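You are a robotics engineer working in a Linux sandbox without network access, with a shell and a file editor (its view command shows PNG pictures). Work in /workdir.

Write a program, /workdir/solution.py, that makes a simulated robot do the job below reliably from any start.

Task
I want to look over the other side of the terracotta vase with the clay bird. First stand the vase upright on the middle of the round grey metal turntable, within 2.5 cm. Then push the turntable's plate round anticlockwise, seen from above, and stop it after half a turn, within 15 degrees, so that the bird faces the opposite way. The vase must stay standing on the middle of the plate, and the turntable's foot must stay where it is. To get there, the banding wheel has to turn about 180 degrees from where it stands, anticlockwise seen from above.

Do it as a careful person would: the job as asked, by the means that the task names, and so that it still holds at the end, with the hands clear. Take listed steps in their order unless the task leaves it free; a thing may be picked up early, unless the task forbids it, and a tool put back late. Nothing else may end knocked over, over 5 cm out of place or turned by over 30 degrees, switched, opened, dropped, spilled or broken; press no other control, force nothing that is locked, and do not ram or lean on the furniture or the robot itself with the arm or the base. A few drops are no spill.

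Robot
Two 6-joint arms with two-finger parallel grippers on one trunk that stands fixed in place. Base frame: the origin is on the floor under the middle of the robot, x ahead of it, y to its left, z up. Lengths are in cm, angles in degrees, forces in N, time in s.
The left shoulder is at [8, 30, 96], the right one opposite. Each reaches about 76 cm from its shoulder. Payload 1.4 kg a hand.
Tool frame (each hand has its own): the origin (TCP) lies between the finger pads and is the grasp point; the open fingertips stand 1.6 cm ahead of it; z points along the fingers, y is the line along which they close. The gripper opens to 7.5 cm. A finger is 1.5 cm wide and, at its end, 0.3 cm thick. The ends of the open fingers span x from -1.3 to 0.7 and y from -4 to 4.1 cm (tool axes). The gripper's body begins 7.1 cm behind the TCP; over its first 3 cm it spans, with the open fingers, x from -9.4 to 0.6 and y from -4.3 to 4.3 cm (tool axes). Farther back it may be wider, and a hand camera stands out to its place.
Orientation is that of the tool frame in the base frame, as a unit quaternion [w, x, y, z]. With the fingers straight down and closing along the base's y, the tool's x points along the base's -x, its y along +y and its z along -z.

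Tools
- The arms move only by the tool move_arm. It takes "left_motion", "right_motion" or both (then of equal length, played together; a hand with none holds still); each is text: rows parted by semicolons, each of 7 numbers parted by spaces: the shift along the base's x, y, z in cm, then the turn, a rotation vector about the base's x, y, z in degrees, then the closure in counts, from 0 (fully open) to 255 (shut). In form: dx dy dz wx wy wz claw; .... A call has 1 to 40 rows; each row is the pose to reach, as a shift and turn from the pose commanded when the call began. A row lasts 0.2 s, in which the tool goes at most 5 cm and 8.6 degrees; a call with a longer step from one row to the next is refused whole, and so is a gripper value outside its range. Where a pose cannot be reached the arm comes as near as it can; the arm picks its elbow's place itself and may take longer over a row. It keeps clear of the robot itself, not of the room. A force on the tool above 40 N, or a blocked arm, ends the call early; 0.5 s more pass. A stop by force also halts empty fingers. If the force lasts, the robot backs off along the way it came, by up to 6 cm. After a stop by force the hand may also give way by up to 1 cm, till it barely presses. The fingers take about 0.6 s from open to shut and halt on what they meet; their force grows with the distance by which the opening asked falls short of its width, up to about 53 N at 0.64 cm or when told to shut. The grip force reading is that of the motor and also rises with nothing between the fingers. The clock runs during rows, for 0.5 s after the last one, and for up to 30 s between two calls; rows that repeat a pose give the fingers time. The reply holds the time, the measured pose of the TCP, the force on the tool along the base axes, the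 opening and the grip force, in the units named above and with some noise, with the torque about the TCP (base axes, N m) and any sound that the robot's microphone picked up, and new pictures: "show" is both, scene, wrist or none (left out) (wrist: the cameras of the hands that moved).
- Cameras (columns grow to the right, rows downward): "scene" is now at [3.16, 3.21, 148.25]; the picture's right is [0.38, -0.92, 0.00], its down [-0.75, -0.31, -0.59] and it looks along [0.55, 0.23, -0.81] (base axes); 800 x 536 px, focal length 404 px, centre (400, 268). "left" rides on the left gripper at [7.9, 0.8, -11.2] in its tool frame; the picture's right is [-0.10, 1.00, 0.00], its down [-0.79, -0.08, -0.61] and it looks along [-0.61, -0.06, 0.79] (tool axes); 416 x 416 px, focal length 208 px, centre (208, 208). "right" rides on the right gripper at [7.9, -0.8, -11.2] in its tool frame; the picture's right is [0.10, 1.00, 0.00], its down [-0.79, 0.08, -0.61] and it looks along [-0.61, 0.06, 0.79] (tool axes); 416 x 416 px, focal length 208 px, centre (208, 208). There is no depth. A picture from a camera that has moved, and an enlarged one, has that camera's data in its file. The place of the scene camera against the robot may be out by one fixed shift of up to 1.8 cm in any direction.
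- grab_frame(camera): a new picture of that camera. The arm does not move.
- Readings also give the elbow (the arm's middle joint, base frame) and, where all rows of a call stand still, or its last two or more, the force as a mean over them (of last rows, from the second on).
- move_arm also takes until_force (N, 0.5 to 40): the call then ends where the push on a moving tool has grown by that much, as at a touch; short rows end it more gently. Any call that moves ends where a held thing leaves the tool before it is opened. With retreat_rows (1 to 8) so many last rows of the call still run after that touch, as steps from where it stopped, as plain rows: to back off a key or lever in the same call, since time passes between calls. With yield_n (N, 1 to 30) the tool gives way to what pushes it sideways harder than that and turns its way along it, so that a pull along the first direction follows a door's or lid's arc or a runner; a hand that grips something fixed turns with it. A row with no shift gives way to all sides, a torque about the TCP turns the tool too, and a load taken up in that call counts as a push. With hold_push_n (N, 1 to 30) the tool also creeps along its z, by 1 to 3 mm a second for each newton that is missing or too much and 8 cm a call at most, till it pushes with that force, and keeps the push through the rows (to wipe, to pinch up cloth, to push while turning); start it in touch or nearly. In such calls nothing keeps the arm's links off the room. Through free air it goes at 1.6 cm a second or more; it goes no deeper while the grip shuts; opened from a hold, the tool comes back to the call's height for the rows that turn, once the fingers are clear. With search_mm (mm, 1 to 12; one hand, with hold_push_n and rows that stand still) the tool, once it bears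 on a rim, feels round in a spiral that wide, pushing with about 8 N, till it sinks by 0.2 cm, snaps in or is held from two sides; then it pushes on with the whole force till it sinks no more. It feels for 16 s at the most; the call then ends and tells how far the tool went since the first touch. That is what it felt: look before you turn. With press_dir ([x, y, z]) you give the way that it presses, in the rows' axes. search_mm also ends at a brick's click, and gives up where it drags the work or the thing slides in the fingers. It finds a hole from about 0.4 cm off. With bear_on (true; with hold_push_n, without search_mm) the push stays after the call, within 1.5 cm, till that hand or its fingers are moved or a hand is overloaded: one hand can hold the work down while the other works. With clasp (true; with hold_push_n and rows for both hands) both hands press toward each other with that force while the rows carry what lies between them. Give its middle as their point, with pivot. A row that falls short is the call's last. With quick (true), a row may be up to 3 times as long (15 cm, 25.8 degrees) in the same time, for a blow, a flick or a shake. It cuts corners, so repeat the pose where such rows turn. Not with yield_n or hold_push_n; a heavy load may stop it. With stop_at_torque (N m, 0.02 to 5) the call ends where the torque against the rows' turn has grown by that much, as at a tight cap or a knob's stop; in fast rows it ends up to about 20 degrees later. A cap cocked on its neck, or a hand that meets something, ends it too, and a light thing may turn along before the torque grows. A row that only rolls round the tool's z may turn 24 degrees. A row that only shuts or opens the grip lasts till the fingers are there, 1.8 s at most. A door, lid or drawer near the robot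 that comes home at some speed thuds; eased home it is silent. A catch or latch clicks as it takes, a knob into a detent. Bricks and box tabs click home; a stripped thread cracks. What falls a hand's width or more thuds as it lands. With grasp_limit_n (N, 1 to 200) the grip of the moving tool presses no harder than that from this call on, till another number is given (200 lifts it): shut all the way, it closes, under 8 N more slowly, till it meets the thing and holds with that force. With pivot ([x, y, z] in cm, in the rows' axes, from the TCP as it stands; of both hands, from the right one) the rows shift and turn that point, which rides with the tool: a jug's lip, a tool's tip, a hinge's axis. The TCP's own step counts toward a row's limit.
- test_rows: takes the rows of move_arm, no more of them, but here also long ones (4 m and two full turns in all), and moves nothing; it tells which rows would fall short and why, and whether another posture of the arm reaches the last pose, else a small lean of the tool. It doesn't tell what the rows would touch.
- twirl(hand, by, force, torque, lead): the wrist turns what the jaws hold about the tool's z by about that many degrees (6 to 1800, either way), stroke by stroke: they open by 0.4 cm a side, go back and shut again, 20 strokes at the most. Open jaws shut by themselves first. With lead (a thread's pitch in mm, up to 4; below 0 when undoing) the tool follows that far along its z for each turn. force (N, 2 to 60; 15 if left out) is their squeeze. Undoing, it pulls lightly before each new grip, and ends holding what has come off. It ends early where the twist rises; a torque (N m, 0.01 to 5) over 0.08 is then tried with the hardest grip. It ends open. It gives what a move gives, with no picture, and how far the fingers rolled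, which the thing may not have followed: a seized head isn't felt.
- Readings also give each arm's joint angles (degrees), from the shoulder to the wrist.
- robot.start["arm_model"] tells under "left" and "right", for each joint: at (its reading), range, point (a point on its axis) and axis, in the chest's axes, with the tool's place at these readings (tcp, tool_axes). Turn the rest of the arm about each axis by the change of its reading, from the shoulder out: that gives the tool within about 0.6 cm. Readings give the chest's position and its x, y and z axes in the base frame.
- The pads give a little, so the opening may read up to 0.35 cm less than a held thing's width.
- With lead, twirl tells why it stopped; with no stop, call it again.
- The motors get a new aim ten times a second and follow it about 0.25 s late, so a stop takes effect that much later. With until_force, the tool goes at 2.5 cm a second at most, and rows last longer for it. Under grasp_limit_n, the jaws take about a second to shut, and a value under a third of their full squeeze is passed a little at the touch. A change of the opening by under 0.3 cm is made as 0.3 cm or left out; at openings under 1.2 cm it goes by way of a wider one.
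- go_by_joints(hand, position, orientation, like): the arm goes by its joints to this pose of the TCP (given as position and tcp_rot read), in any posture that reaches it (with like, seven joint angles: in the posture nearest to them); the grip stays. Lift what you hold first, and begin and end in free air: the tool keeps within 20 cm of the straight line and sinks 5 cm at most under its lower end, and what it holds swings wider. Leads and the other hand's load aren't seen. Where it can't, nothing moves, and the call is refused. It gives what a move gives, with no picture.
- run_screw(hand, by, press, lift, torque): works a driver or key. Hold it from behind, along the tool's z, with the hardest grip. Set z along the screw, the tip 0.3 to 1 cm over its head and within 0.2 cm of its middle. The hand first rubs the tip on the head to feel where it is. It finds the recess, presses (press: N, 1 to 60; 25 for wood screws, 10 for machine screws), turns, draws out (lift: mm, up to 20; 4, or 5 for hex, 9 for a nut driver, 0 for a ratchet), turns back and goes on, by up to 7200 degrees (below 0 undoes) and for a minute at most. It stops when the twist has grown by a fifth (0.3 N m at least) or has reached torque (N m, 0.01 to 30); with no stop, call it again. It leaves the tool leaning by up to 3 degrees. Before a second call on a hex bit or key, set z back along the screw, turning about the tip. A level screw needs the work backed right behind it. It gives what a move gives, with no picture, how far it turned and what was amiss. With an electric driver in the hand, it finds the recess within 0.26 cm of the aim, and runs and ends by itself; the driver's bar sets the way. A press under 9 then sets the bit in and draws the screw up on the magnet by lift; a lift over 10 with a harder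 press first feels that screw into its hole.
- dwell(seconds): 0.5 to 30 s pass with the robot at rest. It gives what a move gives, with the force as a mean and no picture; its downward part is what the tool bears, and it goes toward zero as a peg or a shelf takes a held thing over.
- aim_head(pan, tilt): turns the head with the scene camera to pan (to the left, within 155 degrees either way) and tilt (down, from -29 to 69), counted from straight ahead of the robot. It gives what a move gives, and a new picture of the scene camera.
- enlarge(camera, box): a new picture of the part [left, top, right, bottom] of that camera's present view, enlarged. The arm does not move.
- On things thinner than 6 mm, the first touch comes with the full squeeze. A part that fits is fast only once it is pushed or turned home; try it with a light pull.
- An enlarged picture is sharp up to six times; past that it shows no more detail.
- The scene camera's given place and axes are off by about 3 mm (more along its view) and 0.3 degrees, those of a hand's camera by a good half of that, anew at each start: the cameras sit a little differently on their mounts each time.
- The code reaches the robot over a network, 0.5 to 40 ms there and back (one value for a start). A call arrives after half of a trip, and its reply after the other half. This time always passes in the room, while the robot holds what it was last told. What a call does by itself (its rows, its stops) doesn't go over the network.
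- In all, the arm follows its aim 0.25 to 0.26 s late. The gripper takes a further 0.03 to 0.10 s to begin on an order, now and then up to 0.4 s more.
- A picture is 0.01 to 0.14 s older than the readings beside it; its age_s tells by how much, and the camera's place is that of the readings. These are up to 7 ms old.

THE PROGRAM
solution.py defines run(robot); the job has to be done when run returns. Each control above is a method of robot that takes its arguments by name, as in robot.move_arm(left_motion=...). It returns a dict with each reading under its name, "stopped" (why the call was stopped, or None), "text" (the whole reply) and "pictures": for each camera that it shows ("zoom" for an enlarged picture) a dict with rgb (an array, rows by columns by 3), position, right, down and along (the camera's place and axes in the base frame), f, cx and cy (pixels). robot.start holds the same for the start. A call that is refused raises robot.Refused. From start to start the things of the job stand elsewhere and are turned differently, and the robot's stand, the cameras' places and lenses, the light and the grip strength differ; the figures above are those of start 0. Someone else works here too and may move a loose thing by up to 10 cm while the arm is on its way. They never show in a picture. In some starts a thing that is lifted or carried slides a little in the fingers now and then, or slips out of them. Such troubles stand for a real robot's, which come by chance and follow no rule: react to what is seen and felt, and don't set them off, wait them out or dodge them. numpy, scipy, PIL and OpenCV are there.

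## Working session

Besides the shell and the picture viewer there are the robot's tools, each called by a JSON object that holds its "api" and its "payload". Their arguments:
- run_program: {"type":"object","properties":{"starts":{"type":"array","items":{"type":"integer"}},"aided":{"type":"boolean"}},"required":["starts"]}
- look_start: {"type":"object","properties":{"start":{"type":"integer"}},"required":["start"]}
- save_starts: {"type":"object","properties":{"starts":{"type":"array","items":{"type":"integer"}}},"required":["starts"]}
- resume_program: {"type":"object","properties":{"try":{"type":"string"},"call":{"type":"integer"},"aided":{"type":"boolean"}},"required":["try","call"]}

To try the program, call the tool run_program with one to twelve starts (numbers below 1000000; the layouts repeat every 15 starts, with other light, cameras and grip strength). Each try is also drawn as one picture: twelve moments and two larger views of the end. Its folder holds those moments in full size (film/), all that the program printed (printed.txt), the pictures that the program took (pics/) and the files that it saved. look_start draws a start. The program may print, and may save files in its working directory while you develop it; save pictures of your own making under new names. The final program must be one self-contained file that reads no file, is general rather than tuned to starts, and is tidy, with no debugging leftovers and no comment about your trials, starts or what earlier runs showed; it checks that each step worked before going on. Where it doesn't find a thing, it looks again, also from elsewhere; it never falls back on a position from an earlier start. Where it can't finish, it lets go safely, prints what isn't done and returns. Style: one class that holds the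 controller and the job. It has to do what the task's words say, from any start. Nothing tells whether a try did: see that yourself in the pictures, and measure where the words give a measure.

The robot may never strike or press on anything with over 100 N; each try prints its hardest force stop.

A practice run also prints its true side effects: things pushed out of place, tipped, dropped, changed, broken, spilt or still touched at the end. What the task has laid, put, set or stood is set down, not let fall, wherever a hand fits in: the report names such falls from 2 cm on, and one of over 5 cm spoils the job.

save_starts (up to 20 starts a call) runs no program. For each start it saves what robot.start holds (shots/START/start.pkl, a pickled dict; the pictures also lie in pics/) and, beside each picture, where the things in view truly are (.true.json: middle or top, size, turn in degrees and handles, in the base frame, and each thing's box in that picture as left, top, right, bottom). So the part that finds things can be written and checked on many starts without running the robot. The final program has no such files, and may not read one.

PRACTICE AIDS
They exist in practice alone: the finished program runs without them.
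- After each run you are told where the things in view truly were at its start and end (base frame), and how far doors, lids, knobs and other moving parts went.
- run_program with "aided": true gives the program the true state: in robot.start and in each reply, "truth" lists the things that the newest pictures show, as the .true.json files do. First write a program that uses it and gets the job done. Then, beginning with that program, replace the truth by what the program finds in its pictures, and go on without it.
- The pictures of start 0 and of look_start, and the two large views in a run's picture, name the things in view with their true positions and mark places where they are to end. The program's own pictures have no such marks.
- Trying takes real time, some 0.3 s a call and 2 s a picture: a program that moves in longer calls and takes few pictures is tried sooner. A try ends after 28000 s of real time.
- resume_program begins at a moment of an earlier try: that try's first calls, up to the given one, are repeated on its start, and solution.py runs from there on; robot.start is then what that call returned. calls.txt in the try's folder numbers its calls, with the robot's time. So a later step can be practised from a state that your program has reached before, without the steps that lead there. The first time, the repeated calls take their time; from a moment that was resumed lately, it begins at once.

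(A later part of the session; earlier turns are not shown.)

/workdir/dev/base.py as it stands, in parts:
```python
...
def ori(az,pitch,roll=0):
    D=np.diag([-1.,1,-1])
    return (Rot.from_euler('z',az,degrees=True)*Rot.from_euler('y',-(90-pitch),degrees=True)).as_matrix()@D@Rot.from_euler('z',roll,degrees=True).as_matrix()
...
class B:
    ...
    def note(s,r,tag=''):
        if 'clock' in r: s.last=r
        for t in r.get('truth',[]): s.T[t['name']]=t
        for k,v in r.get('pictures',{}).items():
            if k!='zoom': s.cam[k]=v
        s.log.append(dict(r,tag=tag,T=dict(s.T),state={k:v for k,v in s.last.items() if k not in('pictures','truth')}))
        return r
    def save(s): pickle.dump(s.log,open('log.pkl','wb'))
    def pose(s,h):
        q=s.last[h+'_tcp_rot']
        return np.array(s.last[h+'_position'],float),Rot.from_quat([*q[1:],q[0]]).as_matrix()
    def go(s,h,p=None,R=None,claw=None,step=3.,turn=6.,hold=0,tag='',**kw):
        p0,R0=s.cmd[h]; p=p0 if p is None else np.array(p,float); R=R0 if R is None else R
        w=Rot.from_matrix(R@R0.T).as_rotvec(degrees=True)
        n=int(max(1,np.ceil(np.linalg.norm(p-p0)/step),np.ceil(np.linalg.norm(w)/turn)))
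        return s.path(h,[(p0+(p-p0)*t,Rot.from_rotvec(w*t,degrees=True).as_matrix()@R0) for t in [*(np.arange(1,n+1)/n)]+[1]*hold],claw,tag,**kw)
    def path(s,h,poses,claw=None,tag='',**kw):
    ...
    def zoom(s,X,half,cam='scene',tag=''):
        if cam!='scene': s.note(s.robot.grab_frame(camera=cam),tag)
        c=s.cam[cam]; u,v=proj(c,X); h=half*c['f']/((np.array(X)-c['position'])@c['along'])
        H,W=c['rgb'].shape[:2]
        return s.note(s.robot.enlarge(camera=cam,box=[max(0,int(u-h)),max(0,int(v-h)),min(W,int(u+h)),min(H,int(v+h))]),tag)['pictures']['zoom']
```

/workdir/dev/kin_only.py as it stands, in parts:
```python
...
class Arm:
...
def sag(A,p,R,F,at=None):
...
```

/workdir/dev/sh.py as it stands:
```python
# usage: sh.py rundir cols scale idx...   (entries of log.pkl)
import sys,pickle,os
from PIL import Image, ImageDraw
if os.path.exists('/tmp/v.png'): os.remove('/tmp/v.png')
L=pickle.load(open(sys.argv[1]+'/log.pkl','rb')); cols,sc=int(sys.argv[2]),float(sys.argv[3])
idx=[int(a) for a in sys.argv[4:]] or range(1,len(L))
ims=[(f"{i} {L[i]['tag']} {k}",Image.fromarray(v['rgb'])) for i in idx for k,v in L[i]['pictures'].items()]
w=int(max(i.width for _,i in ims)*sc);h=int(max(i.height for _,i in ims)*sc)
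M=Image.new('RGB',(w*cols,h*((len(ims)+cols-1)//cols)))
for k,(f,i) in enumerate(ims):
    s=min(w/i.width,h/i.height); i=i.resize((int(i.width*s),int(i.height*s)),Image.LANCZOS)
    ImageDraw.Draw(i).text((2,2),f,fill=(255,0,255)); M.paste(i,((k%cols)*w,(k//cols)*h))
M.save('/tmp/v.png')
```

```bash
cd /workdir; d=runs/007_start3; grep -E "^--|press|drag|off|STOP|unre" $d/printed.txt | sed 's/gap.*wheel/wheel/; s/err.*F/F/'; python3 dev/sh.py $d 3 0.6
```

```text
--- closed 30
3 press r t 6.7 p [38.17 -2.44 85.59] F [1.3, 0.7, 4.4] wheel -0.0
4 drag r t 9.3 p [39.74 -6.18 85.67] F [1.1, 2.2, 2.7] wheel -0.0
5 drag r t 11.9 p [42.81 -9.15 85.76] F [-3.6, -0.3, 5.1] wheel 0.1
7 off r t 14.3 p [42.74 -9.08 88.23] F [1.1, 0.8, -3.1] wheel 0.1
--- open 30
11 press r t 20.9 p [38.09 -2.43 85.66] F [1.3, 0.2, 4.3] wheel 0.1
12 drag r t 23.5 p [39.7  -6.12 85.71] F [-2.1, 1.2, 4.2] wheel 0.1
13 drag r t 26.1 p [42.82 -8.98 85.82] F [-3.7, -0.4, 4.1] wheel 0.1
15 off r t 28.6 p [42.78 -8.98 88.37] F [-0.7, 1.5, -2.7] wheel 0.1
--- closed 60
19 press r t 35.7 p [38.74 -2.35 86.06] F [1.3, 1.0, 3.5] wheel 0.1
20 drag r t 38.3 p [40.11 -5.91 86.07] F [-0.4, 0.3, 4.3] wheel 27.0
21 drag r t 40.9 p [43.13 -8.66 86.13] F [0.2, 1.4, 3.8] wheel 58.1
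23 off r t 43.3 p [43.25 -8.58 88.42] F [-1.3, 0.8, -3.1] wheel 58.0
--- closed 88
27 press r t 50.3 p [39.3  -2.17 86.14] F [-2.7, -2.2, 4.0] wheel 58.1
28 drag r t 52.9 p [40.52 -5.53 86.09] F [4.4, 3.6, 5.6] wheel 84.6
29 drag r t 55.5 p [43.16 -8.09 86.02] F [-2.7, -0.7, 3.4] wheel 113.5
31 off r t 57.9 p [43.23 -8.24 88.52] F [-6.5, -3.5, -3.1] wheel 114.6
--- rim
35 press r t 66.1 p [36.65 -2.64 84.69] F [-2.7, -3.0, -0.3] wheel 116.3
36 drag r t 68.7 p [38.24 -7.28 84.58] F [-5.2, -2.0, 0.4] wheel 143.0
37 drag r t 71.3 p [ 42.61 -10.73  85.33] F [-5.2, -3.0, 2.4] wheel 179.0
39 off r t 73.7 p [ 40.81 -13.46  83.84] F [2.9, 2.6, -3.9] wheel 176.6
--- pad
44 press r t 83.1 p [37.17 -2.61 82.67] F [-0.7, 0.3, 3.7] wheel 176.5
45 drag r t 85.7 p [38.88 -6.88 82.69] F [-2.1, 0.9, 0.3] wheel 205.4
46 drag r t 88.3 p [ 42.34 -10.01  82.73] F [-2.6, 0.2, 0.8] wheel 237.3
48 off r t 90.7 p [42.52 -9.69 84.13] F [0.7, 0.3, -3.9] wheel 236.6
```

```bash
cd /workdir; cat > dev/e6.py <<'E'
import sys
def run(robot):
    out=sys.stdout; sys.stdout=open('log.txt','w')
    s=B(robot)
    try: job(s,robot)
    finally: s.save(); sys.stdout.close(); sys.stdout=out
def job(s,robot):
    A=Arm(robot.start,'left'); AR=Arm(robot.start,'right')
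    def lip():
        V=s.T['bird vase']; return np.array([*V['centre'][:2],V['foot_top_z'][0]+17.1])
    wheel=lambda:np.array(s.T['banding wheel plate']['top'])
    p,R=s.pose('left')
    s.go('left',[p[0],p[1],max(p[2],101)],ori(0,65),tag='up')
    s.go('left',[33,42,106],ori(20,30),tag='park')
    s.note(robot.aim_head(pan=10,tilt=52),'over')
    N=lip(); s.zoom(N-[0,0,8],11,tag='vase'); s.zoom(wheel(),11,tag='plate')
    az=-25; R=ori(az,30); u=ori(az,0)[:,2]; z=R[:,2]
    G=lambda:lip()-R@[-1.4,0,-.8]
    s.go('left',G()-z*9+[0,0,8],R,tag='pre0',show='wrist')
    s.go('left',G()-z*9,R,tag='pre1',show='wrist')
    s.go('left',G()-z*9,R,tag='pre1b')
    s.go('left',G()-z*4,R,step=1.5,tag='pre2',show='wrist')
    N=lip(); G=G()
    s.go('left',G,R,step=1,tag='in',hold=1,show='wrist')
    s.go('left',claw=255,hold=3,tag='shut')
    w=4.8
    def line(a,b,w0,w1,n,hold=1): return [sag(A,a+(b-a)*t,R,[0,0,-(w0+(w1-w0)*t)]) for t in [*(np.arange(1,n+1)/n)]+[1]*hold]
    s.path('left',line(G,G,0,w,6),tag='load')
    H=G+[0,0,10.5]
    s.path('left',line(G,G+[0,0,3],w,w,4),tag='lift',show='wrist')
    s.path('left',line(G+[0,0,3],H,w,w,8),tag='lift')
    H2=wheel()+[0,0,17.1+2.3]+G-N
    for k in range(3): s.path('left',line(H+(H2-H)*k/3,H+(H2-H)*(k+1)/3,w,w,7),tag='carry')
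    s.note(robot.grab_frame(camera='scene'),'hover')
    W=wheel(); P=W+[0,0,17.1]+G-N
    s.path('left',line(H2,P+[0,0,2.3],w,w,4),tag='hover',show='wrist')
    s.zoom(W+[0,0,5],13,tag='hover')
    s.path('left',line(P+[0,0,2.3],P,w,w,4),tag='lower')
    s.path('left',line(P,P,w,0,8),tag='unload',show='wrist')
    s.zoom(W+[0,0,5],13,tag='unload')
    s.go('left',claw=0,hold=3,tag='open')
    s.go('left',P-z*9,R,step=1.5,tag='back',show='wrist')
    s.go('left',[33,35,108],ori(0,30),tag='park')
    s.zoom(W+[0,0,5],13,tag='placed')
    W=wheel(); a0=np.degrees(np.arctan2(W[1]+30,W[0]-6))
    def tip(a,dz,F,r=7.2):
        R=ori(a0+a*.8,30,-90); t=W-r*ori(a0+a,0)[:,2]+[0,0,dz]
        return sag(AR,t-R@[0,-2.75,1.5],R,[0,0,F])
    s.go('right',[32,-22,92],ori(20,30,-90),claw=68)
    s.go('right',*tip(0,4,0,14),tag='look',show='wrist')
    for k,F in enumerate((2,3,4)):
        s.go('right',*tip(-30,2.5,0,11),tag='out',show='wrist' if k==0 else 'none')
        s.go('right',*tip(-30,2,0),tag='over',show='wrist')
        s.path('right',[tip(-30,z,0) for z in (1,.5,0)]+[tip(-30,0,f) for f in np.linspace(0,F,5)],tag='press',show='wrist' if k==1 else 'none')
        s.path('right',[tip(-30+b,0,F) for b in np.arange(3,61,3)],tag='drag',show='wrist' if k==1 else 'none')
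        if k==1: s.zoom(W+[0,0,5],13,tag='drag')
        s.path('right',[tip(30,0,f) for f in np.linspace(F,0,5)]+[tip(30,z,0) for z in (.5,1,2)]+[tip(30,2,0,r) for r in (9,11,13)],tag='off')
        s.zoom(W+[0,0,5],13,tag='turned')
        if k<2: s.path('right',[tip(a,2,0,13) for a in np.arange(30,-31,-6)],tag='return')
    s.go('right',[32,-22,92],ori(20,30,-90))
E
cat dev/base.py dev/kin_only.py dev/e6.py > solution.py
```

```text
(no output)
```

{"api": "run_program", "payload": {"starts": [0,1,2,4,5,6,7,9,10,11], "aided": true}}

```text
start 0: the program ran to its end; ended at 87 s after 51 calls; force stops 0; side effects: none; picture: runs/008_start0/film.png
truly, at the start (base frame, cm): bird vase middle [49.1, 28.3, 84.9], turned 146.0 degrees; banding wheel plate top [46.8, -1.1, 84.4], turned -51.0 degrees; banding wheel middle [46.8, -1.1, 83.8], turned to -0.0 degrees (shut 0.0, open 360.0); clay ball middle [38.2, 37.7, 77.4]; banding wheel stand middle [46.8, -1.1, 79.1], turned -51.0 degrees; right table drawer middle [67.3, -23.1, 67.8], slid to 0.0 (shut 0.0, open 25.0); small round clay cutter middle [16.4, 64.4, 77.2], turned -51.0 degrees; clay tub lid middle [60.5, 57.9, 81.3], turned -41.0 degrees; clay tub middle [60.5, 57.9, 78.8], turned -41.0 degrees; rolled clay beak middle [68.1, 10.6, 76.9]; needle tool middle [78.1, -7.1, 76.7], turned 45.0 degrees; round rolling board middle [69.9, 12.5, 76.4], turned -51.0 degrees
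truly, at the end (base frame, cm): bird vase middle [46.6, -3.2, 93.1], turned -42.0 degrees; banding wheel middle [46.8, -1.1, 83.8], turned to 174.0 degrees (shut 0.0, open 360.0); clay ball middle [38.2, 37.7, 77.4]; banding wheel stand middle [46.8, -1.1, 79.1], turned -51.0 degrees; clay tub lid middle [60.5, 57.9, 81.3], turned -41.0 degrees; right table drawer middle [67.3, -23.1, 67.8], slid to 0.0 (shut 0.0, open 25.0); small round clay cutter middle [16.4, 64.4, 77.2], turned -51.0 degrees
truly, parts that move: banding wheel turns from 0 (shut) to 360 (open) degrees: -0 at the start, -0.4 to 174.3 on the way, 174 at the end; right table drawer slides from 0 (shut) to 250 (open) mm: 0 at the start, 0 to 0 on the way, 0 at the end; fan rotor turns from 0 (shut) to 180 (open) degrees: 0 at the start, 0 to 0 on the way, 0 at the end; left table drawer slides from 0 (shut) to 250 (open) mm: 0 at the start, 0 to 0 on the way, 0 at the end

start 1: the program ran to its end; ended at 86 s after 51 calls; force stops 0; side effects: none; picture: runs/008_start1/film.png
truly, at the start (base frame, cm): bird vase middle [55.4, 35.8, 85.2], turned 166.0 degrees; banding wheel plate top [49.5, -1.8, 84.8], turned -44.0 degrees; banding wheel middle [49.5, -1.8, 84.1], turned to -0.0 degrees (shut 0.0, open 360.0); clay ball middle [36.4, 35.8, 77.7]; desk fan speed dial middle [38.2, 75.7, 81.3], turned to 0.0 degrees (shut 0.0, open 120.0); large round clay cutter middle [17.4, 69.4, 77.5], turned -44.0 degrees; small round clay cutter middle [11.5, 59.7, 77.5], turned -44.0 degrees; clay tub lid middle [56.1, 58.4, 81.7], turned -34.0 degrees; clay tub middle [56.1, 58.4, 79.1], turned -34.0 degrees; fan rotor middle [39.2, 78.4, 103.0], turned to 0.0 degrees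 (shut 0.0, open 180.0); desk fan middle [40.6, 82.3, 96.5], turned -20.0 degrees; banding wheel stand middle [49.5, -1.8, 79.4], turned -44.0 degrees; right table drawer middle [72.4, -21.2, 68.1], slid to 0.0 (shut 0.0, open 25.0)
truly, at the end (base frame, cm): bird vase middle [49.9, -0.9, 93.5], turned -34.0 degrees; banding wheel plate top [49.5, -1.8, 84.8], turned 115.0 degrees; banding wheel middle [49.5, -1.8, 84.1], turned to 159.4 degrees (shut 0.0, open 360.0); banding wheel stand middle [49.5, -1.8, 79.4], turned -44.0 degrees; clay ball middle [36.4, 35.8, 77.7]; left table drawer middle [22.0, 27.3, 68.1], slid to 0.0 (shut 0.0, open 25.0); clay tub lid middle [56.1, 58.4, 81.7], turned -34.0 degrees; fan rotor middle [39.2, 78.4, 103.0], turned to 0.0 degrees (shut 0.0, open 180.0); small round clay cutter middle [11.5, 59.7, 77.5], turned -44.0 degrees; clay tub middle [56.1, 58.4, 79.1], turned -34.0 degrees
truly, parts that move: banding wheel turns from 0 (shut) to 360 (open) degrees: -0 at the start, -11.9 to 159.5 on the way, 159.4 at the end; desk fan speed dial turns from 0 (shut) to 120 (open) degrees: 0 at the start, 0 to 0 on the way, 0 at the end; fan rotor turns from 0 (shut) to 180 (open) degrees: 0 at the start, 0 to 0 on the way, 0 at the end; right table drawer slides from 0 (shut) to 250 (open) mm: 0 at the start, 0 to 0 on the way, 0 at the end; left table drawer slides from 0 (shut) to 250 (open) mm: 0 at the start, 0 to 0 on the way, 0 at the end

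start 2: the program ran to its end; ended at 87 s after 51 calls; force stops 0; side effects: none; picture: runs/008_start2/film.png
truly, at the start (base frame, cm): bird vase middle [50.1, 31.1, 83.8], turned -58.0 degrees; banding wheel plate top [52.3, -0.3, 83.3], turned -43.0 degrees; banding wheel middle [52.3, -0.3, 82.6], turned to -0.0 degrees (shut 0.0, open 360.0); clay ball middle [38.6, 37.1, 76.3]; small round clay cutter middle [13.4, 60.7, 76.0], turned -43.0 degrees; banding wheel stand middle [52.3, -0.3, 77.9], turned -43.0 degrees; fan rotor middle [40.8, 79.7, 101.6], turned to 0.0 degrees (shut 0.0, open 180.0); large round clay cutter middle [19.1, 70.4, 76.0], turned -43.0 degrees; desk fan speed dial middle [39.9, 77.0, 79.8], turned to 0.0 degrees (shut 0.0, open 120.0); clay tub lid middle [58.0, 60.0, 80.2], turned -33.0 degrees; right table drawer middle [75.5, -19.4, 66.6], slid to 0.0 (shut 0.0, open 25.0); desk fan middle [42.2, 83.7, 95.0], turned -19.0 degrees; clay tub middle [58.0, 60.0, 77.7], turned -33.0 degrees
truly, at the end (base frame, cm): bird vase middle [52.8, 0.6, 92.0], turned 108.0 degrees; banding wheel middle [52.3, -0.3, 82.6], turned to 164.4 degrees (shut 0.0, open 360.0); banding wheel stand middle [52.3, -0.3, 77.9], turned -43.0 degrees; clay ball middle [38.6, 37.1, 76.3]
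truly, parts that move: banding wheel turns from 0 (shut) to 360 (open) degrees: -0 at the start, -5.3 to 164.4 on the way, 164.4 at the end; fan rotor turns from 0 (shut) to 180 (open) degrees: 0 at the start, 0 to 0 on the way, 0 at the end; desk fan speed dial turns from 0 (shut) to 120 (open) degrees: 0 at the start, 0 to 0 on the way, 0 at the end; right table drawer slides from 0 (shut) to 250 (open) mm: 0 at the start, 0 to 0 on the way, 0 at the end

start 4: the program ran to its end; ended at 86 s after 51 calls; force stops 0; side effects: none; picture: runs/008_start4/film.png
truly, at the start (base frame, cm): bird vase middle [40.4, 24.7, 84.1], turned 133.0 degrees; banding wheel plate top [40.6, -7.6, 83.6], turned -51.0 degrees; banding wheel middle [40.6, -7.6, 82.9], turned to -0.0 degrees (shut 0.0, open 360.0); clay ball middle [32.1, 31.3, 76.6]; clay tub lid middle [54.4, 51.4, 80.5], turned -41.0 degrees; clay tub middle [54.4, 51.4, 78.0], turned -41.0 degrees; banding wheel stand middle [40.6, -7.6, 78.2], turned -51.0 degrees; kingfisher sketch middle [72.7, 39.2, 75.4], its own corners [[60.0, 37.2, 75.4], [70.3, 26.6, 75.4], [85.4, 41.2, 75.4], [75.1, 51.9, 75.4]], 100% lying open; round rolling board middle [63.7, 6.0, 75.6], turned -51.0 degrees; rolled clay beak middle [61.9, 4.1, 76.1]; long needle middle [67.9, -11.8, 75.4], turned 24.0 degrees; needle tool middle [71.8, -13.7, 75.9], turned 45.0 degrees; talc bottle cap middle [73.3, -3.6, 84.7], turned -51.0 degrees; ball stylus middle [85.0, 13.1, 75.8], turned -58.0 degrees; fine brush middle [78.2, -19.5, 76.4], turned 39.0 degrees; talc bottle middle [73.3, -3.6, 80.2], turned -51.0 degrees
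truly, at the end (base frame, cm): bird vase middle [39.8, -4.6, 92.3], turned -104.0 degrees; banding wheel plate top [40.6, -7.6, 83.6], turned 54.0 degrees; banding wheel middle [40.6, -7.6, 82.9], turned to 104.6 degrees (shut 0.0, open 360.0); banding wheel stand middle [40.6, -7.6, 78.2], turned -51.0 degrees; clay ball middle [32.1, 31.3, 76.6]; right table drawer middle [61.0, -29.6, 66.9], slid to 0.0 (shut 0.0, open 25.0); long needle middle [67.9, -11.8, 75.4], turned 24.0 degrees; needle tool middle [71.8, -13.7, 75.9], turned 45.0 degrees; clay tub lid middle [54.4, 51.4, 80.5], turned -41.0 degrees; fan rotor middle [40.0, 73.2, 101.9], turned to 0.0 degrees (shut 0.0, open 180.0); clay tub middle [54.4, 51.4, 78.0], turned -41.0 degrees; rolled clay beak middle [61.9, 4.1, 76.1]; talc bottle cap middle [73.3, -3.6, 84.7], turned -51.0 degrees; talc bottle middle [73.3, -3.6, 80.2], turned -51.0 degrees; round rolling board middle [63.7, 6.0, 75.6], turned -51.0 degrees; fine brush middle [78.2, -19.5, 76.4], turned 39.0 degrees
truly, parts that move: banding wheel turns from 0 (shut) to 360 (open) degrees: -0 at the start, -0 to 104.6 on the way, 104.6 at the end; desk fan speed dial turns from 0 (shut) to 120 (open) degrees: 0 at the start, 0 to 0 on the way, 0 at the end; fan rotor turns from 0 (shut) to 180 (open) degrees: 0 at the start, 0 to 0 on the way, 0 at the end; right table drawer slides from 0 (shut) to 250 (open) mm: 0 at the start, 0 to 0 on the way, 0 at the end

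start 5: the program ran to its end; ended at 87 s after 51 calls; force stops 0; side effects: none; picture: runs/008_start5/film.png
truly, at the start (base frame, cm): bird vase middle [38.6, 26.3, 85.3], turned 46.0 degrees; banding wheel plate top [44.6, 2.9, 84.9], turned -42.0 degrees; banding wheel middle [44.6, 2.9, 84.2], turned to -0.0 degrees (shut 0.0, open 360.0); round rolling board middle [65.3, 20.0, 76.9], turned -42.0 degrees; small clay lump middle [69.0, 23.3, 77.4]; clay ball middle [30.2, 40.0, 77.8]; banding wheel stand middle [44.6, 2.9, 79.5], turned -42.0 degrees; talc bottle cap middle [76.3, 11.9, 86.0], turned -42.0 degrees; talc bottle middle [76.3, 11.9, 81.5], turned -42.0 degrees; kingfisher sketch middle [69.1, 54.2, 76.7], its own corners [[56.9, 50.2, 76.6], [68.7, 41.3, 76.7], [81.3, 58.1, 76.6], [69.5, 67.0, 76.7]], 100% lying open; clay tub lid middle [49.1, 63.4, 81.8], turned -32.0 degrees; clay tub middle [49.1, 63.4, 79.2], turned -32.0 degrees; ball stylus middle [85.3, 30.2, 77.1], turned -49.0 degrees; right table drawer middle [68.2, -15.7, 68.2], slid to 0.0 (shut 0.0, open 25.0); modelling stick middle [87.7, 34.7, 77.1], turned -37.0 degrees; needle tool middle [76.4, 1.8, 77.2], turned 54.0 degrees
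truly, at the end (base frame, cm): bird vase middle [44.5, 3.6, 93.6], turned 65.0 degrees; banding wheel plate top [44.6, 2.9, 84.9], turned -21.0 degrees; banding wheel middle [44.6, 2.9, 84.2], turned to 20.5 degrees (shut 0.0, open 360.0); clay ball middle [30.2, 40.0, 77.8]; banding wheel stand middle [44.6, 2.9, 79.5], turned -42.0 degrees; clay tub lid middle [49.1, 63.4, 81.8], turned -32.0 degrees; left table drawer middle [16.1, 31.1, 68.2], slid to 0.0 (shut 0.0, open 25.0); clay pellet middle [62.1, 22.8, 77.4], turned -22.0 degrees; clay tub middle [49.1, 63.4, 79.2], turned -32.0 degrees
truly, parts that move: banding wheel turns from 0 (shut) to 360 (open) degrees: -0 at the start, -0 to 20.5 on the way, 20.5 at the end; right table drawer slides from 0 (shut) to 250 (open) mm: 0 at the start, 0 to 0 on the way, 0 at the end; fan rotor turns from 0 (shut) to 180 (open) degrees: 0 at the start, 0 to 0 on the way, 0 at the end; left table drawer slides from 0 (shut) to 250 (open) mm: 0 at the start, 0 to 0 on the way, 0 at the end

start 6: the program ran to its end; ended at 85 s after 51 calls; force stops 0; side effects: none; picture: runs/008_start6/film.png
truly, at the start (base frame, cm): bird vase middle [51.2, 32.7, 85.2], turned -170.0 degrees; banding wheel plate top [46.7, -6.2, 84.7], turned -47.0 degrees; banding wheel middle [46.7, -6.2, 84.1], turned to -0.0 degrees (shut 0.0, open 360.0); clay ball middle [35.7, 32.1, 77.7]; banding wheel stand middle [46.7, -6.2, 79.4], turned -47.0 degrees; small round clay cutter middle [12.3, 57.4, 77.5], turned -47.0 degrees; right table drawer middle [68.5, -26.8, 68.1], slid to 0.0 (shut 0.0, open 25.0); clay tub lid middle [56.7, 53.6, 81.6], turned -37.0 degrees; clay tub middle [56.7, 53.6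, 79.1], turned -37.0 degrees; needle tool middle [78.3, -10.2, 77.0], turned 49.0 degrees
truly, at the end (base frame, cm): bird vase middle [46.1, -7.0, 93.4], turned 16.0 degrees; banding wheel plate top [46.7, -6.2, 84.7], turned 136.0 degrees; banding wheel middle [46.7, -6.2, 84.1], turned to 182.7 degrees (shut 0.0, open 360.0); banding wheel stand middle [46.7, -6.2, 79.4], turned -47.0 degrees; clay ball middle [35.7, 32.1, 77.7]; clay tub lid middle [56.7, 53.6, 81.6], turned -37.0 degrees; fan rotor middle [41.0, 74.5, 103.0], turned to 0.0 degrees (shut 0.0, open 180.0); clay tub middle [56.7, 53.6, 79.1], turned -37.0 degrees; left table drawer middle [20.9, 24.5, 68.1], slid to 0.0 (shut 0.0, open 25.0); small round clay cutter middle [12.3, 57.4, 77.5], turned -47.0 degrees; right table drawer middle [68.5, -26.8, 68.1], slid to 0.0 (shut 0.0, open 25.0)
truly, parts that move: banding wheel turns from 0 (shut) to 360 (open) degrees: -0 at the start, -2.9 to 182.7 on the way, 182.7 at the end; right table drawer slides from 0 (shut) to 250 (open) mm: 0 at the start, 0 to 0 on the way, 0 at the end; fan rotor turns from 0 (shut) to 180 (open) degrees: 0 at the start, 0 to 0 on the way, 0 at the end; left table drawer slides from 0 (shut) to 250 (open) mm: 0 at the start, 0 to 0 on the way, 0 at the end

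start 7: the program ran to its end; ended at 87 s after 51 calls; force stops 0; side effects: none; picture: runs/008_start7/film.png
truly, at the start (base frame, cm): bird vase middle [41.9, 19.8, 83.8], turned -48.0 degrees; banding wheel plate top [45.9, -1.8, 83.4], turned -41.0 degrees; banding wheel middle [45.9, -1.8, 82.7], turned to -0.0 degrees (shut 0.0, open 360.0); clay ball middle [30.7, 34.9, 76.3]; clay tub lid middle [49.1, 58.7, 80.3], turned -31.0 degrees; banding wheel stand middle [45.9, -1.8, 78.0], turned -41.0 degrees; clay tub middle [49.1, 58.7, 77.7], turned -31.0 degrees; round rolling board middle [66.3, 15.6, 75.4], turned -41.0 degrees; kingfisher sketch middle [69.3, 49.9, 75.2], its own corners [[57.2, 45.7, 75.2], [69.2, 37.1, 75.2], [81.4, 54.2, 75.2], [69.4, 62.8, 75.2]], 100% lying open; right table drawer middle [70.0, -19.9, 66.7], slid to 0.0 (shut 0.0, open 25.0); talc bottle cap middle [77.4, 7.8, 84.5], turned -41.0 degrees; talc bottle middle [77.4, 7.8, 80.0], turned -41.0 degrees
truly, at the end (base frame, cm): bird vase middle [45.3, -3.0, 92.1], turned 135.0 degrees; banding wheel plate top [45.9, -1.8, 83.4], turned 142.0 degrees; banding wheel middle [45.9, -1.8, 82.7], turned to 182.3 degrees (shut 0.0, open 360.0); banding wheel stand middle [45.9, -1.8, 78.0], turned -41.0 degrees; clay ball middle [30.7, 34.9, 76.3]; clay tub lid middle [49.1, 58.7, 80.3], turned -31.0 degrees; clay tub middle [49.1, 58.7, 77.7], turned -31.0 degrees; fan rotor middle [31.1, 77.6, 101.6], turned to 0.0 degrees (shut 0.0, open 180.0); left table drawer middle [16.8, 25.7, 66.7], slid to 0.0 (shut 0.0, open 25.0)
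truly, parts that move: banding wheel turns from 0 (shut) to 360 (open) degrees: -0 at the start, -0.6 to 182.3 on the way, 182.3 at the end; right table drawer slides from 0 (shut) to 250 (open) mm: 0 at the start, 0 to 0 on the way, 0 at the end; fan rotor turns from 0 (shut) to 180 (open) degrees: 0 at the start, 0 to 0 on the way, 0 at the end; desk fan speed dial turns from 0 (shut) to 120 (open) degrees: 0 at the start, 0 to 0 on the way, 0 at the end; left table drawer slides from 0 (shut) to 250 (open) mm: 0 at the start, 0 to 0 on the way, 0 at the end

start 9: the program ran to its end; ended at 87 s after 51 calls; force stops 0; side effects: none; picture: runs/008_start9/film.png
truly, at the start (base frame, cm): bird vase middle [60.4, 24.1, 84.6], turned 93.0 degrees; banding wheel plate top [51.9, -8.1, 84.1], turned -51.0 degrees; banding wheel middle [51.9, -8.1, 83.4], turned to -0.0 degrees (shut 0.0, open 360.0); clay ball middle [43.4, 30.8, 77.1]; banding wheel stand middle [51.9, -8.1, 78.8], turned -51.0 degrees; clay tub lid middle [65.7, 50.9, 81.0], turned -41.0 degrees; clay tub middle [65.7, 50.9, 78.5], turned -41.0 degrees; large round clay cutter middle [28.5, 66.4, 76.9], turned -51.0 degrees; round rolling board middle [75.0, 5.5, 76.1], turned -51.0 degrees
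truly, at the end (base frame, cm): bird vase middle [50.8, -8.5, 92.8], turned -102.0 degrees; banding wheel middle [51.9, -8.1, 83.4], turned to 167.6 degrees (shut 0.0, open 360.0); banding wheel stand middle [51.9, -8.1, 78.8], turned -51.0 degrees; clay ball middle [43.4, 30.8, 77.1]; small round clay cutter middle [21.6, 57.5, 76.9], turned -51.0 degrees; fan rotor middle [51.3, 72.7, 102.4], turned to 0.0 degrees (shut 0.0, open 180.0); large round clay cutter middle [28.5, 66.4, 76.9], turned -51.0 degrees; clay tub lid middle [65.7, 50.9, 81.0], turned -41.0 degrees
truly, parts that move: banding wheel turns from 0 (shut) to 360 (open) degrees: -0 at the start, -1.5 to 173.8 on the way, 167.6 at the end; fan rotor turns from 0 (shut) to 180 (open) degrees: 0 at the start, 0 to 0 on the way, 0 at the end

start 10: the program ran to its end; ended at 87 s after 51 calls; force stops 0; side effects: none; picture: runs/008_start10/film.png
truly, at the start (base frame, cm): bird vase middle [42.5, 17.1, 84.7], turned 14.0 degrees; banding wheel plate top [46.4, -1.3, 84.2], turned -44.0 degrees; banding wheel middle [46.4, -1.3, 83.5], turned to -0.0 degrees (shut 0.0, open 360.0); clay ball middle [33.2, 36.2, 77.2]; banding wheel stand middle [46.4, -1.3, 78.9], turned -44.0 degrees; clay tub lid middle [52.8, 59.0, 81.1], turned -34.0 degrees; clay tub middle [52.8, 59.0, 78.6], turned -34.0 degrees; round rolling board middle [67.6, 15.0, 76.2], turned -44.0 degrees; right table drawer middle [69.4, -20.6, 67.5], slid to 0.0 (shut 0.0, open 25.0); kingfisher sketch middle [72.5, 49.1, 76.0], its own corners [[60.2, 45.6, 76.0], [71.7, 36.3, 76.0], [84.9, 52.7, 76.0], [73.3, 61.9, 76.0]], 100% lying open; small round clay cutter middle [8.3, 60.1, 77.0],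 turned -44.0 degrees
truly, at the end (base frame, cm): bird vase middle [45.9, -1.6, 92.9], turned -162.0 degrees; banding wheel middle [46.4, -1.3, 83.5], turned to 185.9 degrees (shut 0.0, open 360.0); banding wheel stand middle [46.4, -1.3, 78.9], turned -44.0 degrees; clay ball middle [33.2, 36.2, 77.2]; clay tub lid middle [52.8, 59.0, 81.1], turned -34.0 degrees; left table drawer middle [18.8, 27.7, 67.5], slid to 0.0 (shut 0.0, open 25.0); clay tub middle [52.8, 59.0, 78.6], turned -34.0 degrees; fan rotor middle [35.9, 78.8, 102.5], turned to 0.0 degrees (shut 0.0, open 180.0); right table drawer middle [69.4, -20.6, 67.5], slid to 0.0 (shut 0.0, open 25.0)
truly, parts that move: banding wheel turns from 0 (shut) to 360 (open) degrees: -0 at the start, -0 to 185.9 on the way, 185.9 at the end; right table drawer slides from 0 (shut) to 250 (open) mm: 0 at the start, 0 to 0 on the way, 0 at the end; fan rotor turns from 0 (shut) to 180 (open) degrees: 0 at the start, 0 to 0 on the way, 0 at the end; left table drawer slides from 0 (shut) to 250 (open) mm: 0 at the start, 0 to 0 on the way, 0 at the end

start 11: the program ran to its end; ended at 87 s after 51 calls; force stops 0; side effects: none; picture: runs/008_start11/film.png
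truly, at the start (base frame, cm): bird vase middle [53.4, 15.2, 85.7], turned -61.0 degrees; banding wheel plate top [42.9, -10.1, 85.2], turned -51.0 degrees; banding wheel middle [42.9, -10.1, 84.6], turned to -0.0 degrees (shut 0.0, open 360.0); clay ball middle [34.6, 28.8, 78.2]; banding wheel stand middle [42.9, -10.1, 79.9], turned -51.0 degrees; clay tub lid middle [57.0, 48.8, 82.1], turned -41.0 degrees; clay tub middle [57.0, 48.8, 79.6], turned -41.0 degrees; right table drawer middle [63.3, -32.2, 68.6], slid to 0.0 (shut 0.0, open 25.0); needle tool middle [74.2, -16.3, 77.5], turned 45.0 degrees; kingfisher sketch middle [75.2, 36.6, 77.0], its own corners [[62.5, 34.6, 77.0], [72.8, 24.0, 77.1], [87.9, 38.5, 77.0], [77.7, 49.2, 77.0]], 100% lying open; small round clay cutter middle [12.9, 55.6, 78.0], turned -51.0 degrees; round rolling board middle [66.1, 3.4, 77.2], turned -51.0 degrees; rolled clay beak middle [64.3, 1.5, 77.7]; large round clay cutter middle [19.9, 64.5, 78.0], turned -51.0 degrees; fine brush middle [80.5, -22.2, 78.1], turned 39.0 degrees; talc bottle cap middle [75.7, -6.3, 86.3], turned -51.0 degrees
truly, at the end (base frame, cm): bird vase middle [40.4, -7.9, 93.9], turned 134.0 degrees; banding wheel plate top [43.0, -10.2, 85.2], turned 153.0 degrees; banding wheel middle [43.0, -10.2, 84.6], turned to 203.5 degrees (shut 0.0, open 360.0); banding wheel stand middle [43.0, -10.2, 79.9], turned -51.0 degrees; clay ball middle [34.6, 28.8, 78.2]; fan rotor middle [42.7, 70.7, 103.5], turned to 0.0 degrees (shut 0.0, open 180.0); clay tub lid middle [57.0, 48.8, 82.1], turned -41.0 degrees; long needle middle [70.2, -14.4, 77.1], turned 24.0 degrees; needle tool middle [74.2, -16.3, 77.5], turned 45.0 degrees; rolled clay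 beak middle [64.3, 1.5, 77.7]; clay tub middle [57.0, 48.8, 79.6], turned -41.0 degrees; small round clay cutter middle [12.9, 55.6, 78.0], turned -51.0 degrees; round rolling board middle [66.1, 3.4, 77.2], turned -51.0 degrees; clay pellet middle [63.4, 6.7, 77.7], turned -31.0 degrees; talc bottle cap middle [75.7, -6.3, 86.3], turned -51.0 degrees; desk fan speed dial middle [41.4, 68.2, 81.7], turned to 0.0 degrees (shut 0.0, open 120.0)
truly, parts that move: banding wheel turns from 0 (shut) to 360 (open) degrees: -0 at the start, -0 to 211.4 on the way, 203.5 at the end; right table drawer slides from 0 (shut) to 250 (open) mm: 0 at the start, 0 to 0 on the way, 0 at the end; fan rotor turns from 0 (shut) to 180 (open) degrees: 0 at the start, 0 to 0 on the way, 0 at the end; desk fan speed dial turns from 0 (shut) to 120 (open) degrees: 0 at the start, 0 to 0 on the way, 0 at the end
```

```bash
cd /workdir; cat > /tmp/e.py <<'E'
import sys; sys.path.insert(0,'dev')
from base import *
np.set_printoptions(precision=1)
for s in (0,1,2,4,5,6,7,9,10,11):
    L=pickle.load(open(f'runs/008_start{s}/log.pkl','rb')); W=np.array(L[0]['T']['banding wheel plate']['top']); V0=np.array(L[0]['T']['bird vase']['centre'])
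    o=[]; t=[]
    for i,e in enumerate(L):
        if 'left_position' not in e: continue
        v=e['T']['bird vase']; V=np.array(v['centre'])
        if e['tag'] in('in','shut'): o.append(f"{e['tag']}{V-V0}")
        if e['tag']=='shut': z0=e['left_position'][2]-V[2]; o.append(f"g{e['left_finger_gap']},{e['left_grip_force']}")
        if e['tag']=='lift' and L[i+1]['tag']=='carry': o.append(f"lift{V-V0-[0,0,10.5]}t{v['tilt']}")
        if e['tag'] in('hover','unload','back') and e['pictures'].get('left'): o.append(f"{e['tag']}{V-W-[0,0,8.7+2.3*(e['tag']=='hover')]}t{v['tilt']}"+(f" sl{e['left_position'][2]-V[2]-z0:.1f} g{e['left_finger_gap']}" if e['tag']=='hover' else ''))
        if e['tag'] in('look','over','press','drag','off'): t.append(f"{e['tag'][:2]}{e['T']['banding wheel']['now']:.0f}"+(f"(z{e['right_position'][2]-W[2]:.1f},f{e['right_grip_force']})" if e['tag'] in('press','drag') else ''))
    print(s,' '.join(o)); print('     ',' '.join(t))
E
python3 /tmp/e.py; grep -c unreach runs/008_start*/log.txt | tr '\n' ' '
```

```text
0 in[0. 0. 0.] shut[0.  0.3 0.1] g5.62,52.8 lift[-0.1  0.3 -1.2]t3 hover[ 0.2  1.8 -0.3]t2 sl0.8 g5.62 unload[0.4 1.7 0.1]t2 back[ 0.  2. -0.]t0
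      ov-0 lo1 ov1 pr0(z-1.9,f0.5) dr58(z-2.1,f0.4) of58 ov58 pr58(z-1.9,f1.1) dr116(z-2.1,f0.4) of116 ov116 pr116(z-2.0,f1.4) dr174(z-2.2,f1.2) of174
1 in[0. 0. 0.] shut[0.1 0.2 0.1] g5.85,50.8 lift[ 0.4  0.2 -0.9]t1 hover[ 0.3 -0.8  0.8]t4 sl-0.1 g5.85 unload[ 0.  -0.6  0.1]t3 back[-0.3 -0.9  0. ]t0
      ov-0 lo-12 ov-12 pr-12(z-1.5,f1.0) dr45(z-1.6,f0.9) of46 ov46 pr46(z-1.5,f1.1) dr102(z-1.6,f1.0) of102 ov102 pr102(z-1.5,f0.8) dr160(z-1.7,f1.1) of159
2 in[0. 0. 0.] shut[-0.1 -0.1  0. ] g5.81,55.7 lift[ 0.3 -0.1 -0.5]t1 hover[-0.1 -1.   0.6]t2 sl0.2 g5.81 unload[-0.3 -0.9  0. ]t1 back[-0.3 -1.   0. ]t0
      ov-0 lo-2 ov-2 pr-5(z-0.7,f1.6) dr55(z-0.5,f1.2) of54 ov54 pr50(z-0.7,f1.5) dr108(z-0.5,f1.6) of109 ov109 pr106(z-0.8,f1.4) dr164(z-0.6,f2.0) of164
4 in[0. 0. 0.] shut[0. 0. 0.] g5.76,51.3 lift[ 0.6  0.  -0.2]t1 hover[ 0.8 -0.2  1.1]t2 sl0.0 g5.76 unload[0.3 0.4 0.1]t2 back[0.3 0.6 0. ]t0
      ov-0 lo0 ov0 pr1(z3.8,f0.2) dr22(z2.2,f0.1) of22 ov22 pr29(z3.7,f0.0) dr85(z1.8,f0.0) of85 ov70 pr43(z3.7,f0.1) dr105(z1.1,f0.1) of105
5 in[0. 0. 0.] shut[ 0.  -0.2  0.1] g5.78,58.8 lift[ 0.3 -0.3  0. ]t2 hover[0.1 0.2 0.2]t3 sl0.4 g5.78 unload[0.1 0.2 0.1]t3 back[-0.1  0.7 -0. ]t0
      ov-0 lo20 ov20 pr20(z-2.1,f0.0) dr20(z-3.4,f0.1) of20 ov20 pr20(z-2.5,f0.1) dr20(z-4.2,f0.0) of20 ov20 pr20(z-3.0,f0.1) dr20(z-4.7,f0.1) of20
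6 in[0. 0. 0.] shut[0.1 0.3 0.1] g5.83,53.4 lift[ 0.3  0.3 -0.7]t2 hover[ 0.7  0.9 -0.2]t2 sl1.1 g5.83 unload[0.8 0.8 0.1]t2 back[0.6 0.9 0. ]t0
      ov-0 lo-3 ov-3 pr-3(z-1.9,f1.0) dr56(z-2.2,f0.5) of56 ov56 pr55(z-1.9,f0.8) dr120(z-2.1,f1.2) of120 ov120 pr120(z-1.9,f1.7) dr182(z-2.2,f0.8) of183
7 in[0. 0. 0.] shut[ 0.4 -0.1  0.1] g5.78,53.8 lift[ 0.4  0.  -1. ]t1 hover[ 0.8  0.8 -0.1]t1 sl0.4 g5.78 unload[0.7 0.9 0.1]t2 back[ 0.7  1.1 -0. ]t0
      ov-0 lo0 ov0 pr-1(z-1.3,f1.4) dr57(z-1.8,f1.2) of58 ov58 pr56(z-1.3,f1.2) dr120(z-1.8,f1.4) of120 ov120 pr119(z-1.3,f1.3) dr182(z-1.8,f1.5) of182
9 in[0. 0. 0.] shut[0.1 0.1 0. ] g5.7,51.9 lift[ 0.7  0.  -1.1]t0 hover[0.8 0.3 0.4]t2 sl0.6 g5.7 unload[0.8 0.4 0.1]t2 back[0.9 0.6 0. ]t0
      ov-0 lo2 ov2 pr-2(z-0.2,f1.4) dr64(z0.3,f1.9) of58 ov58 pr53(z-0.3,f1.9) dr118(z0.2,f1.7) of113 ov113 pr110(z-0.3,f2.3) dr174(z0.2,f2.8) of168
10 in[0. 0. 0.] shut[-0.1 -0.1  0. ] g5.8,59.8 lift[ 0.7 -0.3 -0.1]t1 hover[ 0.6 -0.2  0.5]t2 sl0.4 g5.8 unload[0.4 0.  0.1]t2 back[0.5 0.2 0. ]t0
      ov-0 lo2 ov2 pr2(z-1.9,f0.3) dr59(z-1.8,f1.7) of60 ov60 pr60(z-1.9,f0.7) dr123(z-1.8,f0.9) of122 ov122 pr123(z-1.9,f1.1) dr186(z-1.8,f1.7) of186
11 in[0. 0. 0.] shut[ 0.  -0.1  0. ] g5.78,55.8 lift[ 0.6 -0.3 -0.7]t1 hover[ 0.5 -0.5  0.3]t2 sl0.5 g5.78 unload[ 0.5 -0.4  0.1]t2 back[ 0.8 -0.3  0. ]t0
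      ov-0 lo2 ov2 pr10(z3.5,f0.2) dr54(z0.7,f0.1) of54 ov54 pr35(z3.5,f0.1) dr147(z3.8,f0.0) of137 ov126 pr106(z3.5,f0.1) dr211(z3.8,f0.0) of204
runs/008_start0/log.txt:5 runs/008_start1/log.txt:0 runs/008_start10/log.txt:5 runs/008_start11/log.txt:24 runs/008_start2/log.txt:0 runs/008_start4/log.txt:26 runs/008_start5/log.txt:0 runs/008_start6/log.txt:5 runs/008_start7/log.txt:5 runs/008_start9/log.txt:0 
```

```bash
cd /workdir; sed -n '16,28p' runs/008_start5/log.txt | sed 's/gap.*| vase//'; sed -n '16,24p' runs/008_start1/log.txt | sed 's/gap.*| vase//; s/ p .*F/ F/';  python3 - <<'E'
import pickle
L=pickle.load(open('runs/008_start5/log.pkl','rb'))
print([(i,e['tag'],*e['pictures']) for i,e in enumerate(L) if e['pictures']])
E
python3 dev/sh.py runs/008_start5 4 0.5 25 29 31 33 40 41 42 44
```

```text
21 lower l t 28.9 p [ 44.68   2.89 101.43] err [-1.23  0.89 -3.02] [ 4.32  5.29 -0.46] F [0.2, 0.6, -2.1]  [45.0, 2.9, 94.5] 46.0 3 wheel -0.0
22 unload l t 31.3 p [ 44.45   3.07 100.44] err [-0.14  0.17  0.05] [ 0.39  0.32 -0.03] F [-2.6, 3.7, -1.5]  [44.7, 3.1, 93.7] 46.0 3 wheel 0.9
24 open l t 33.3 p [ 44.43   3.08 100.44] err [-0.16  0.18  0.05] [ 0.44  0.31 -0.13] F [-0.3, 0.1, -0.1]  [44.7, 3.5, 93.6] 45.0 0 wheel 1.2
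25 back l t 35.0 p [ 37.79   5.98 105.13] err [ 0.26 -0.22  0.24] [-0.24 -0.22 -0.32] F [2.1, -2.6, 2.1]  [44.5, 3.6, 93.6] 65.0 0 wheel 20.5
26 park l t 37.5 p [ 32.9   34.98 107.75] err [-0.1  -0.02 -0.25] [-0.07  0.1   0.36] F [-0.2, -2.0, -3.0]  [44.5, 3.6, 93.6] 65.0 0 wheel 20.5
28  r t 42.1 p [ 32.09 -22.12  92.13] err [ 0.09 -0.12  0.13] [-0.07  0.2  -0.57] F [3.6, 0.5, 2.4]  [44.5, 3.6, 93.6] 65.0 0 wheel 20.5
29 look r t 43.6 p [31.7  -8.56 86.88] err [-0.21 -0.64 -0.39] [-1.08  1.   -0.74] F [-2.0, -3.1, 2.7]  [44.5, 3.6, 93.6] 65.0 0 wheel 20.5
30 out r t 45.0 p [31.25  0.01 86.06] err [ 0.03 -0.14  0.29] [0.15 0.07 0.36] F [-0.1, -3.9, 2.1]  [44.5, 3.6, 93.6] 65.0 0 wheel 20.5
31 over r t 45.9 p [34.81  0.49 85.33] err [-0.14 -0.35  0.06] [-0.34  0.16 -0.29] F [-3.1, -4.4, 1.9]  [44.5, 3.6, 93.6] 65.0 0 wheel 20.5
32 press r t 48.1 p [34.65  0.55 82.79] err [0.07 0.07 0.48] [ 0.38 -0.54 -0.27] F [-0.3, 1.0, 3.1]  [44.5, 3.6, 93.6] 65.0 0 wheel 20.5
33 drag r t 52.8 p [40.02 -6.89 81.47] err [-0.25 -0.08 -0.37] [-0.05  0.48 -0.37] F [-1.6, 1.5, -5.2]  [44.5, 3.6, 93.6] 65.0 0 wheel 20.5
34 off r t 55.6 p [ 39.36 -11.64  85.33] err [0.27 0.12 0.06] [-0.21 -0.36 -0.57] F [3.0, 2.8, -4.1]  [44.5, 3.6, 93.6] 65.0 0 wheel 20.5
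36 return r t 58.4 p [29.34 -0.32 85.35] err [ 0.09 -0.11  0.08] [0.29 0.17 0.27] F [0.2, -5.7, 3.5]  [44.5, 3.6, 93.6] 65.0 0 wheel 20.5
21 lower l t 28.7 F [0.2, -0.7, -2.2]  [49.8, -2.6, 94.6] 165.0 3 wheel -0.0
22 unload l t 31.1 F [0.1, -0.9, 1.6]  [49.5, -2.4, 93.6] 165.0 3 wheel -0.9
24 open l t 32.7 F [-2.0, 0.7, 0.0]  [49.4, -2.8, 93.5] 165.0 0 wheel -0.9
25 back l t 34.4 F [2.5, -2.4, 0.9]  [49.2, -2.7, 93.5] 155.0 0 wheel -11.5
26 park l t 37.3 F [0.3, -2.6, -3.5]  [49.2, -2.7, 93.5] 155.0 0 wheel -11.5
28  r t 42.1 F [2.7, 1.9, 2.2]  [49.2, -2.7, 93.5] 155.0 0 wheel -11.5
29 look r t 43.6 F [-1.8, -2.7, 3.3]  [49.2, -2.7, 93.5] 155.0 0 wheel -11.5
30 out r t 44.9 F [-0.5, -4.3, 1.8]  [49.2, -2.7, 93.5] 155.0 0 wheel -11.5
31 over r t 45.9 F [-2.3, -2.7, 2.4]  [49.2, -2.7, 93.5] 155.0 0 wheel -11.5
[(0, 'start', 'scene', 'right', 'left'), (3, 'over', 'scene'), (4, 'vase', 'zoom'), (5, 'plate', 'zoom'), (6, 'pre0', 'left'), (7, 'pre1', 'left'), (9, 'pre2', 'left'), (10, 'in', 'left'), (13, 'lift', 'left'), (18, 'hover', 'scene'), (19, 'hover', 'left'), (20, 'hover', 'zoom'), (22, 'unload', 'left'), (23, 'unload', 'zoom'), (25, 'back', 'left'), (27, 'placed', 'zoom'), (29, 'look', 'right'), (30, 'out', 'right'), (31, 'over', 'right'), (35, 'turned', 'zoom'), (38, 'over', 'right'), (39, 'press', 'right'), (40, 'drag', 'right'), (41, 'drag', 'zoom'), (43, 'turned', 'zoom'), (46, 'over', 'right'), (50, 'turned', 'zoom')]
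```

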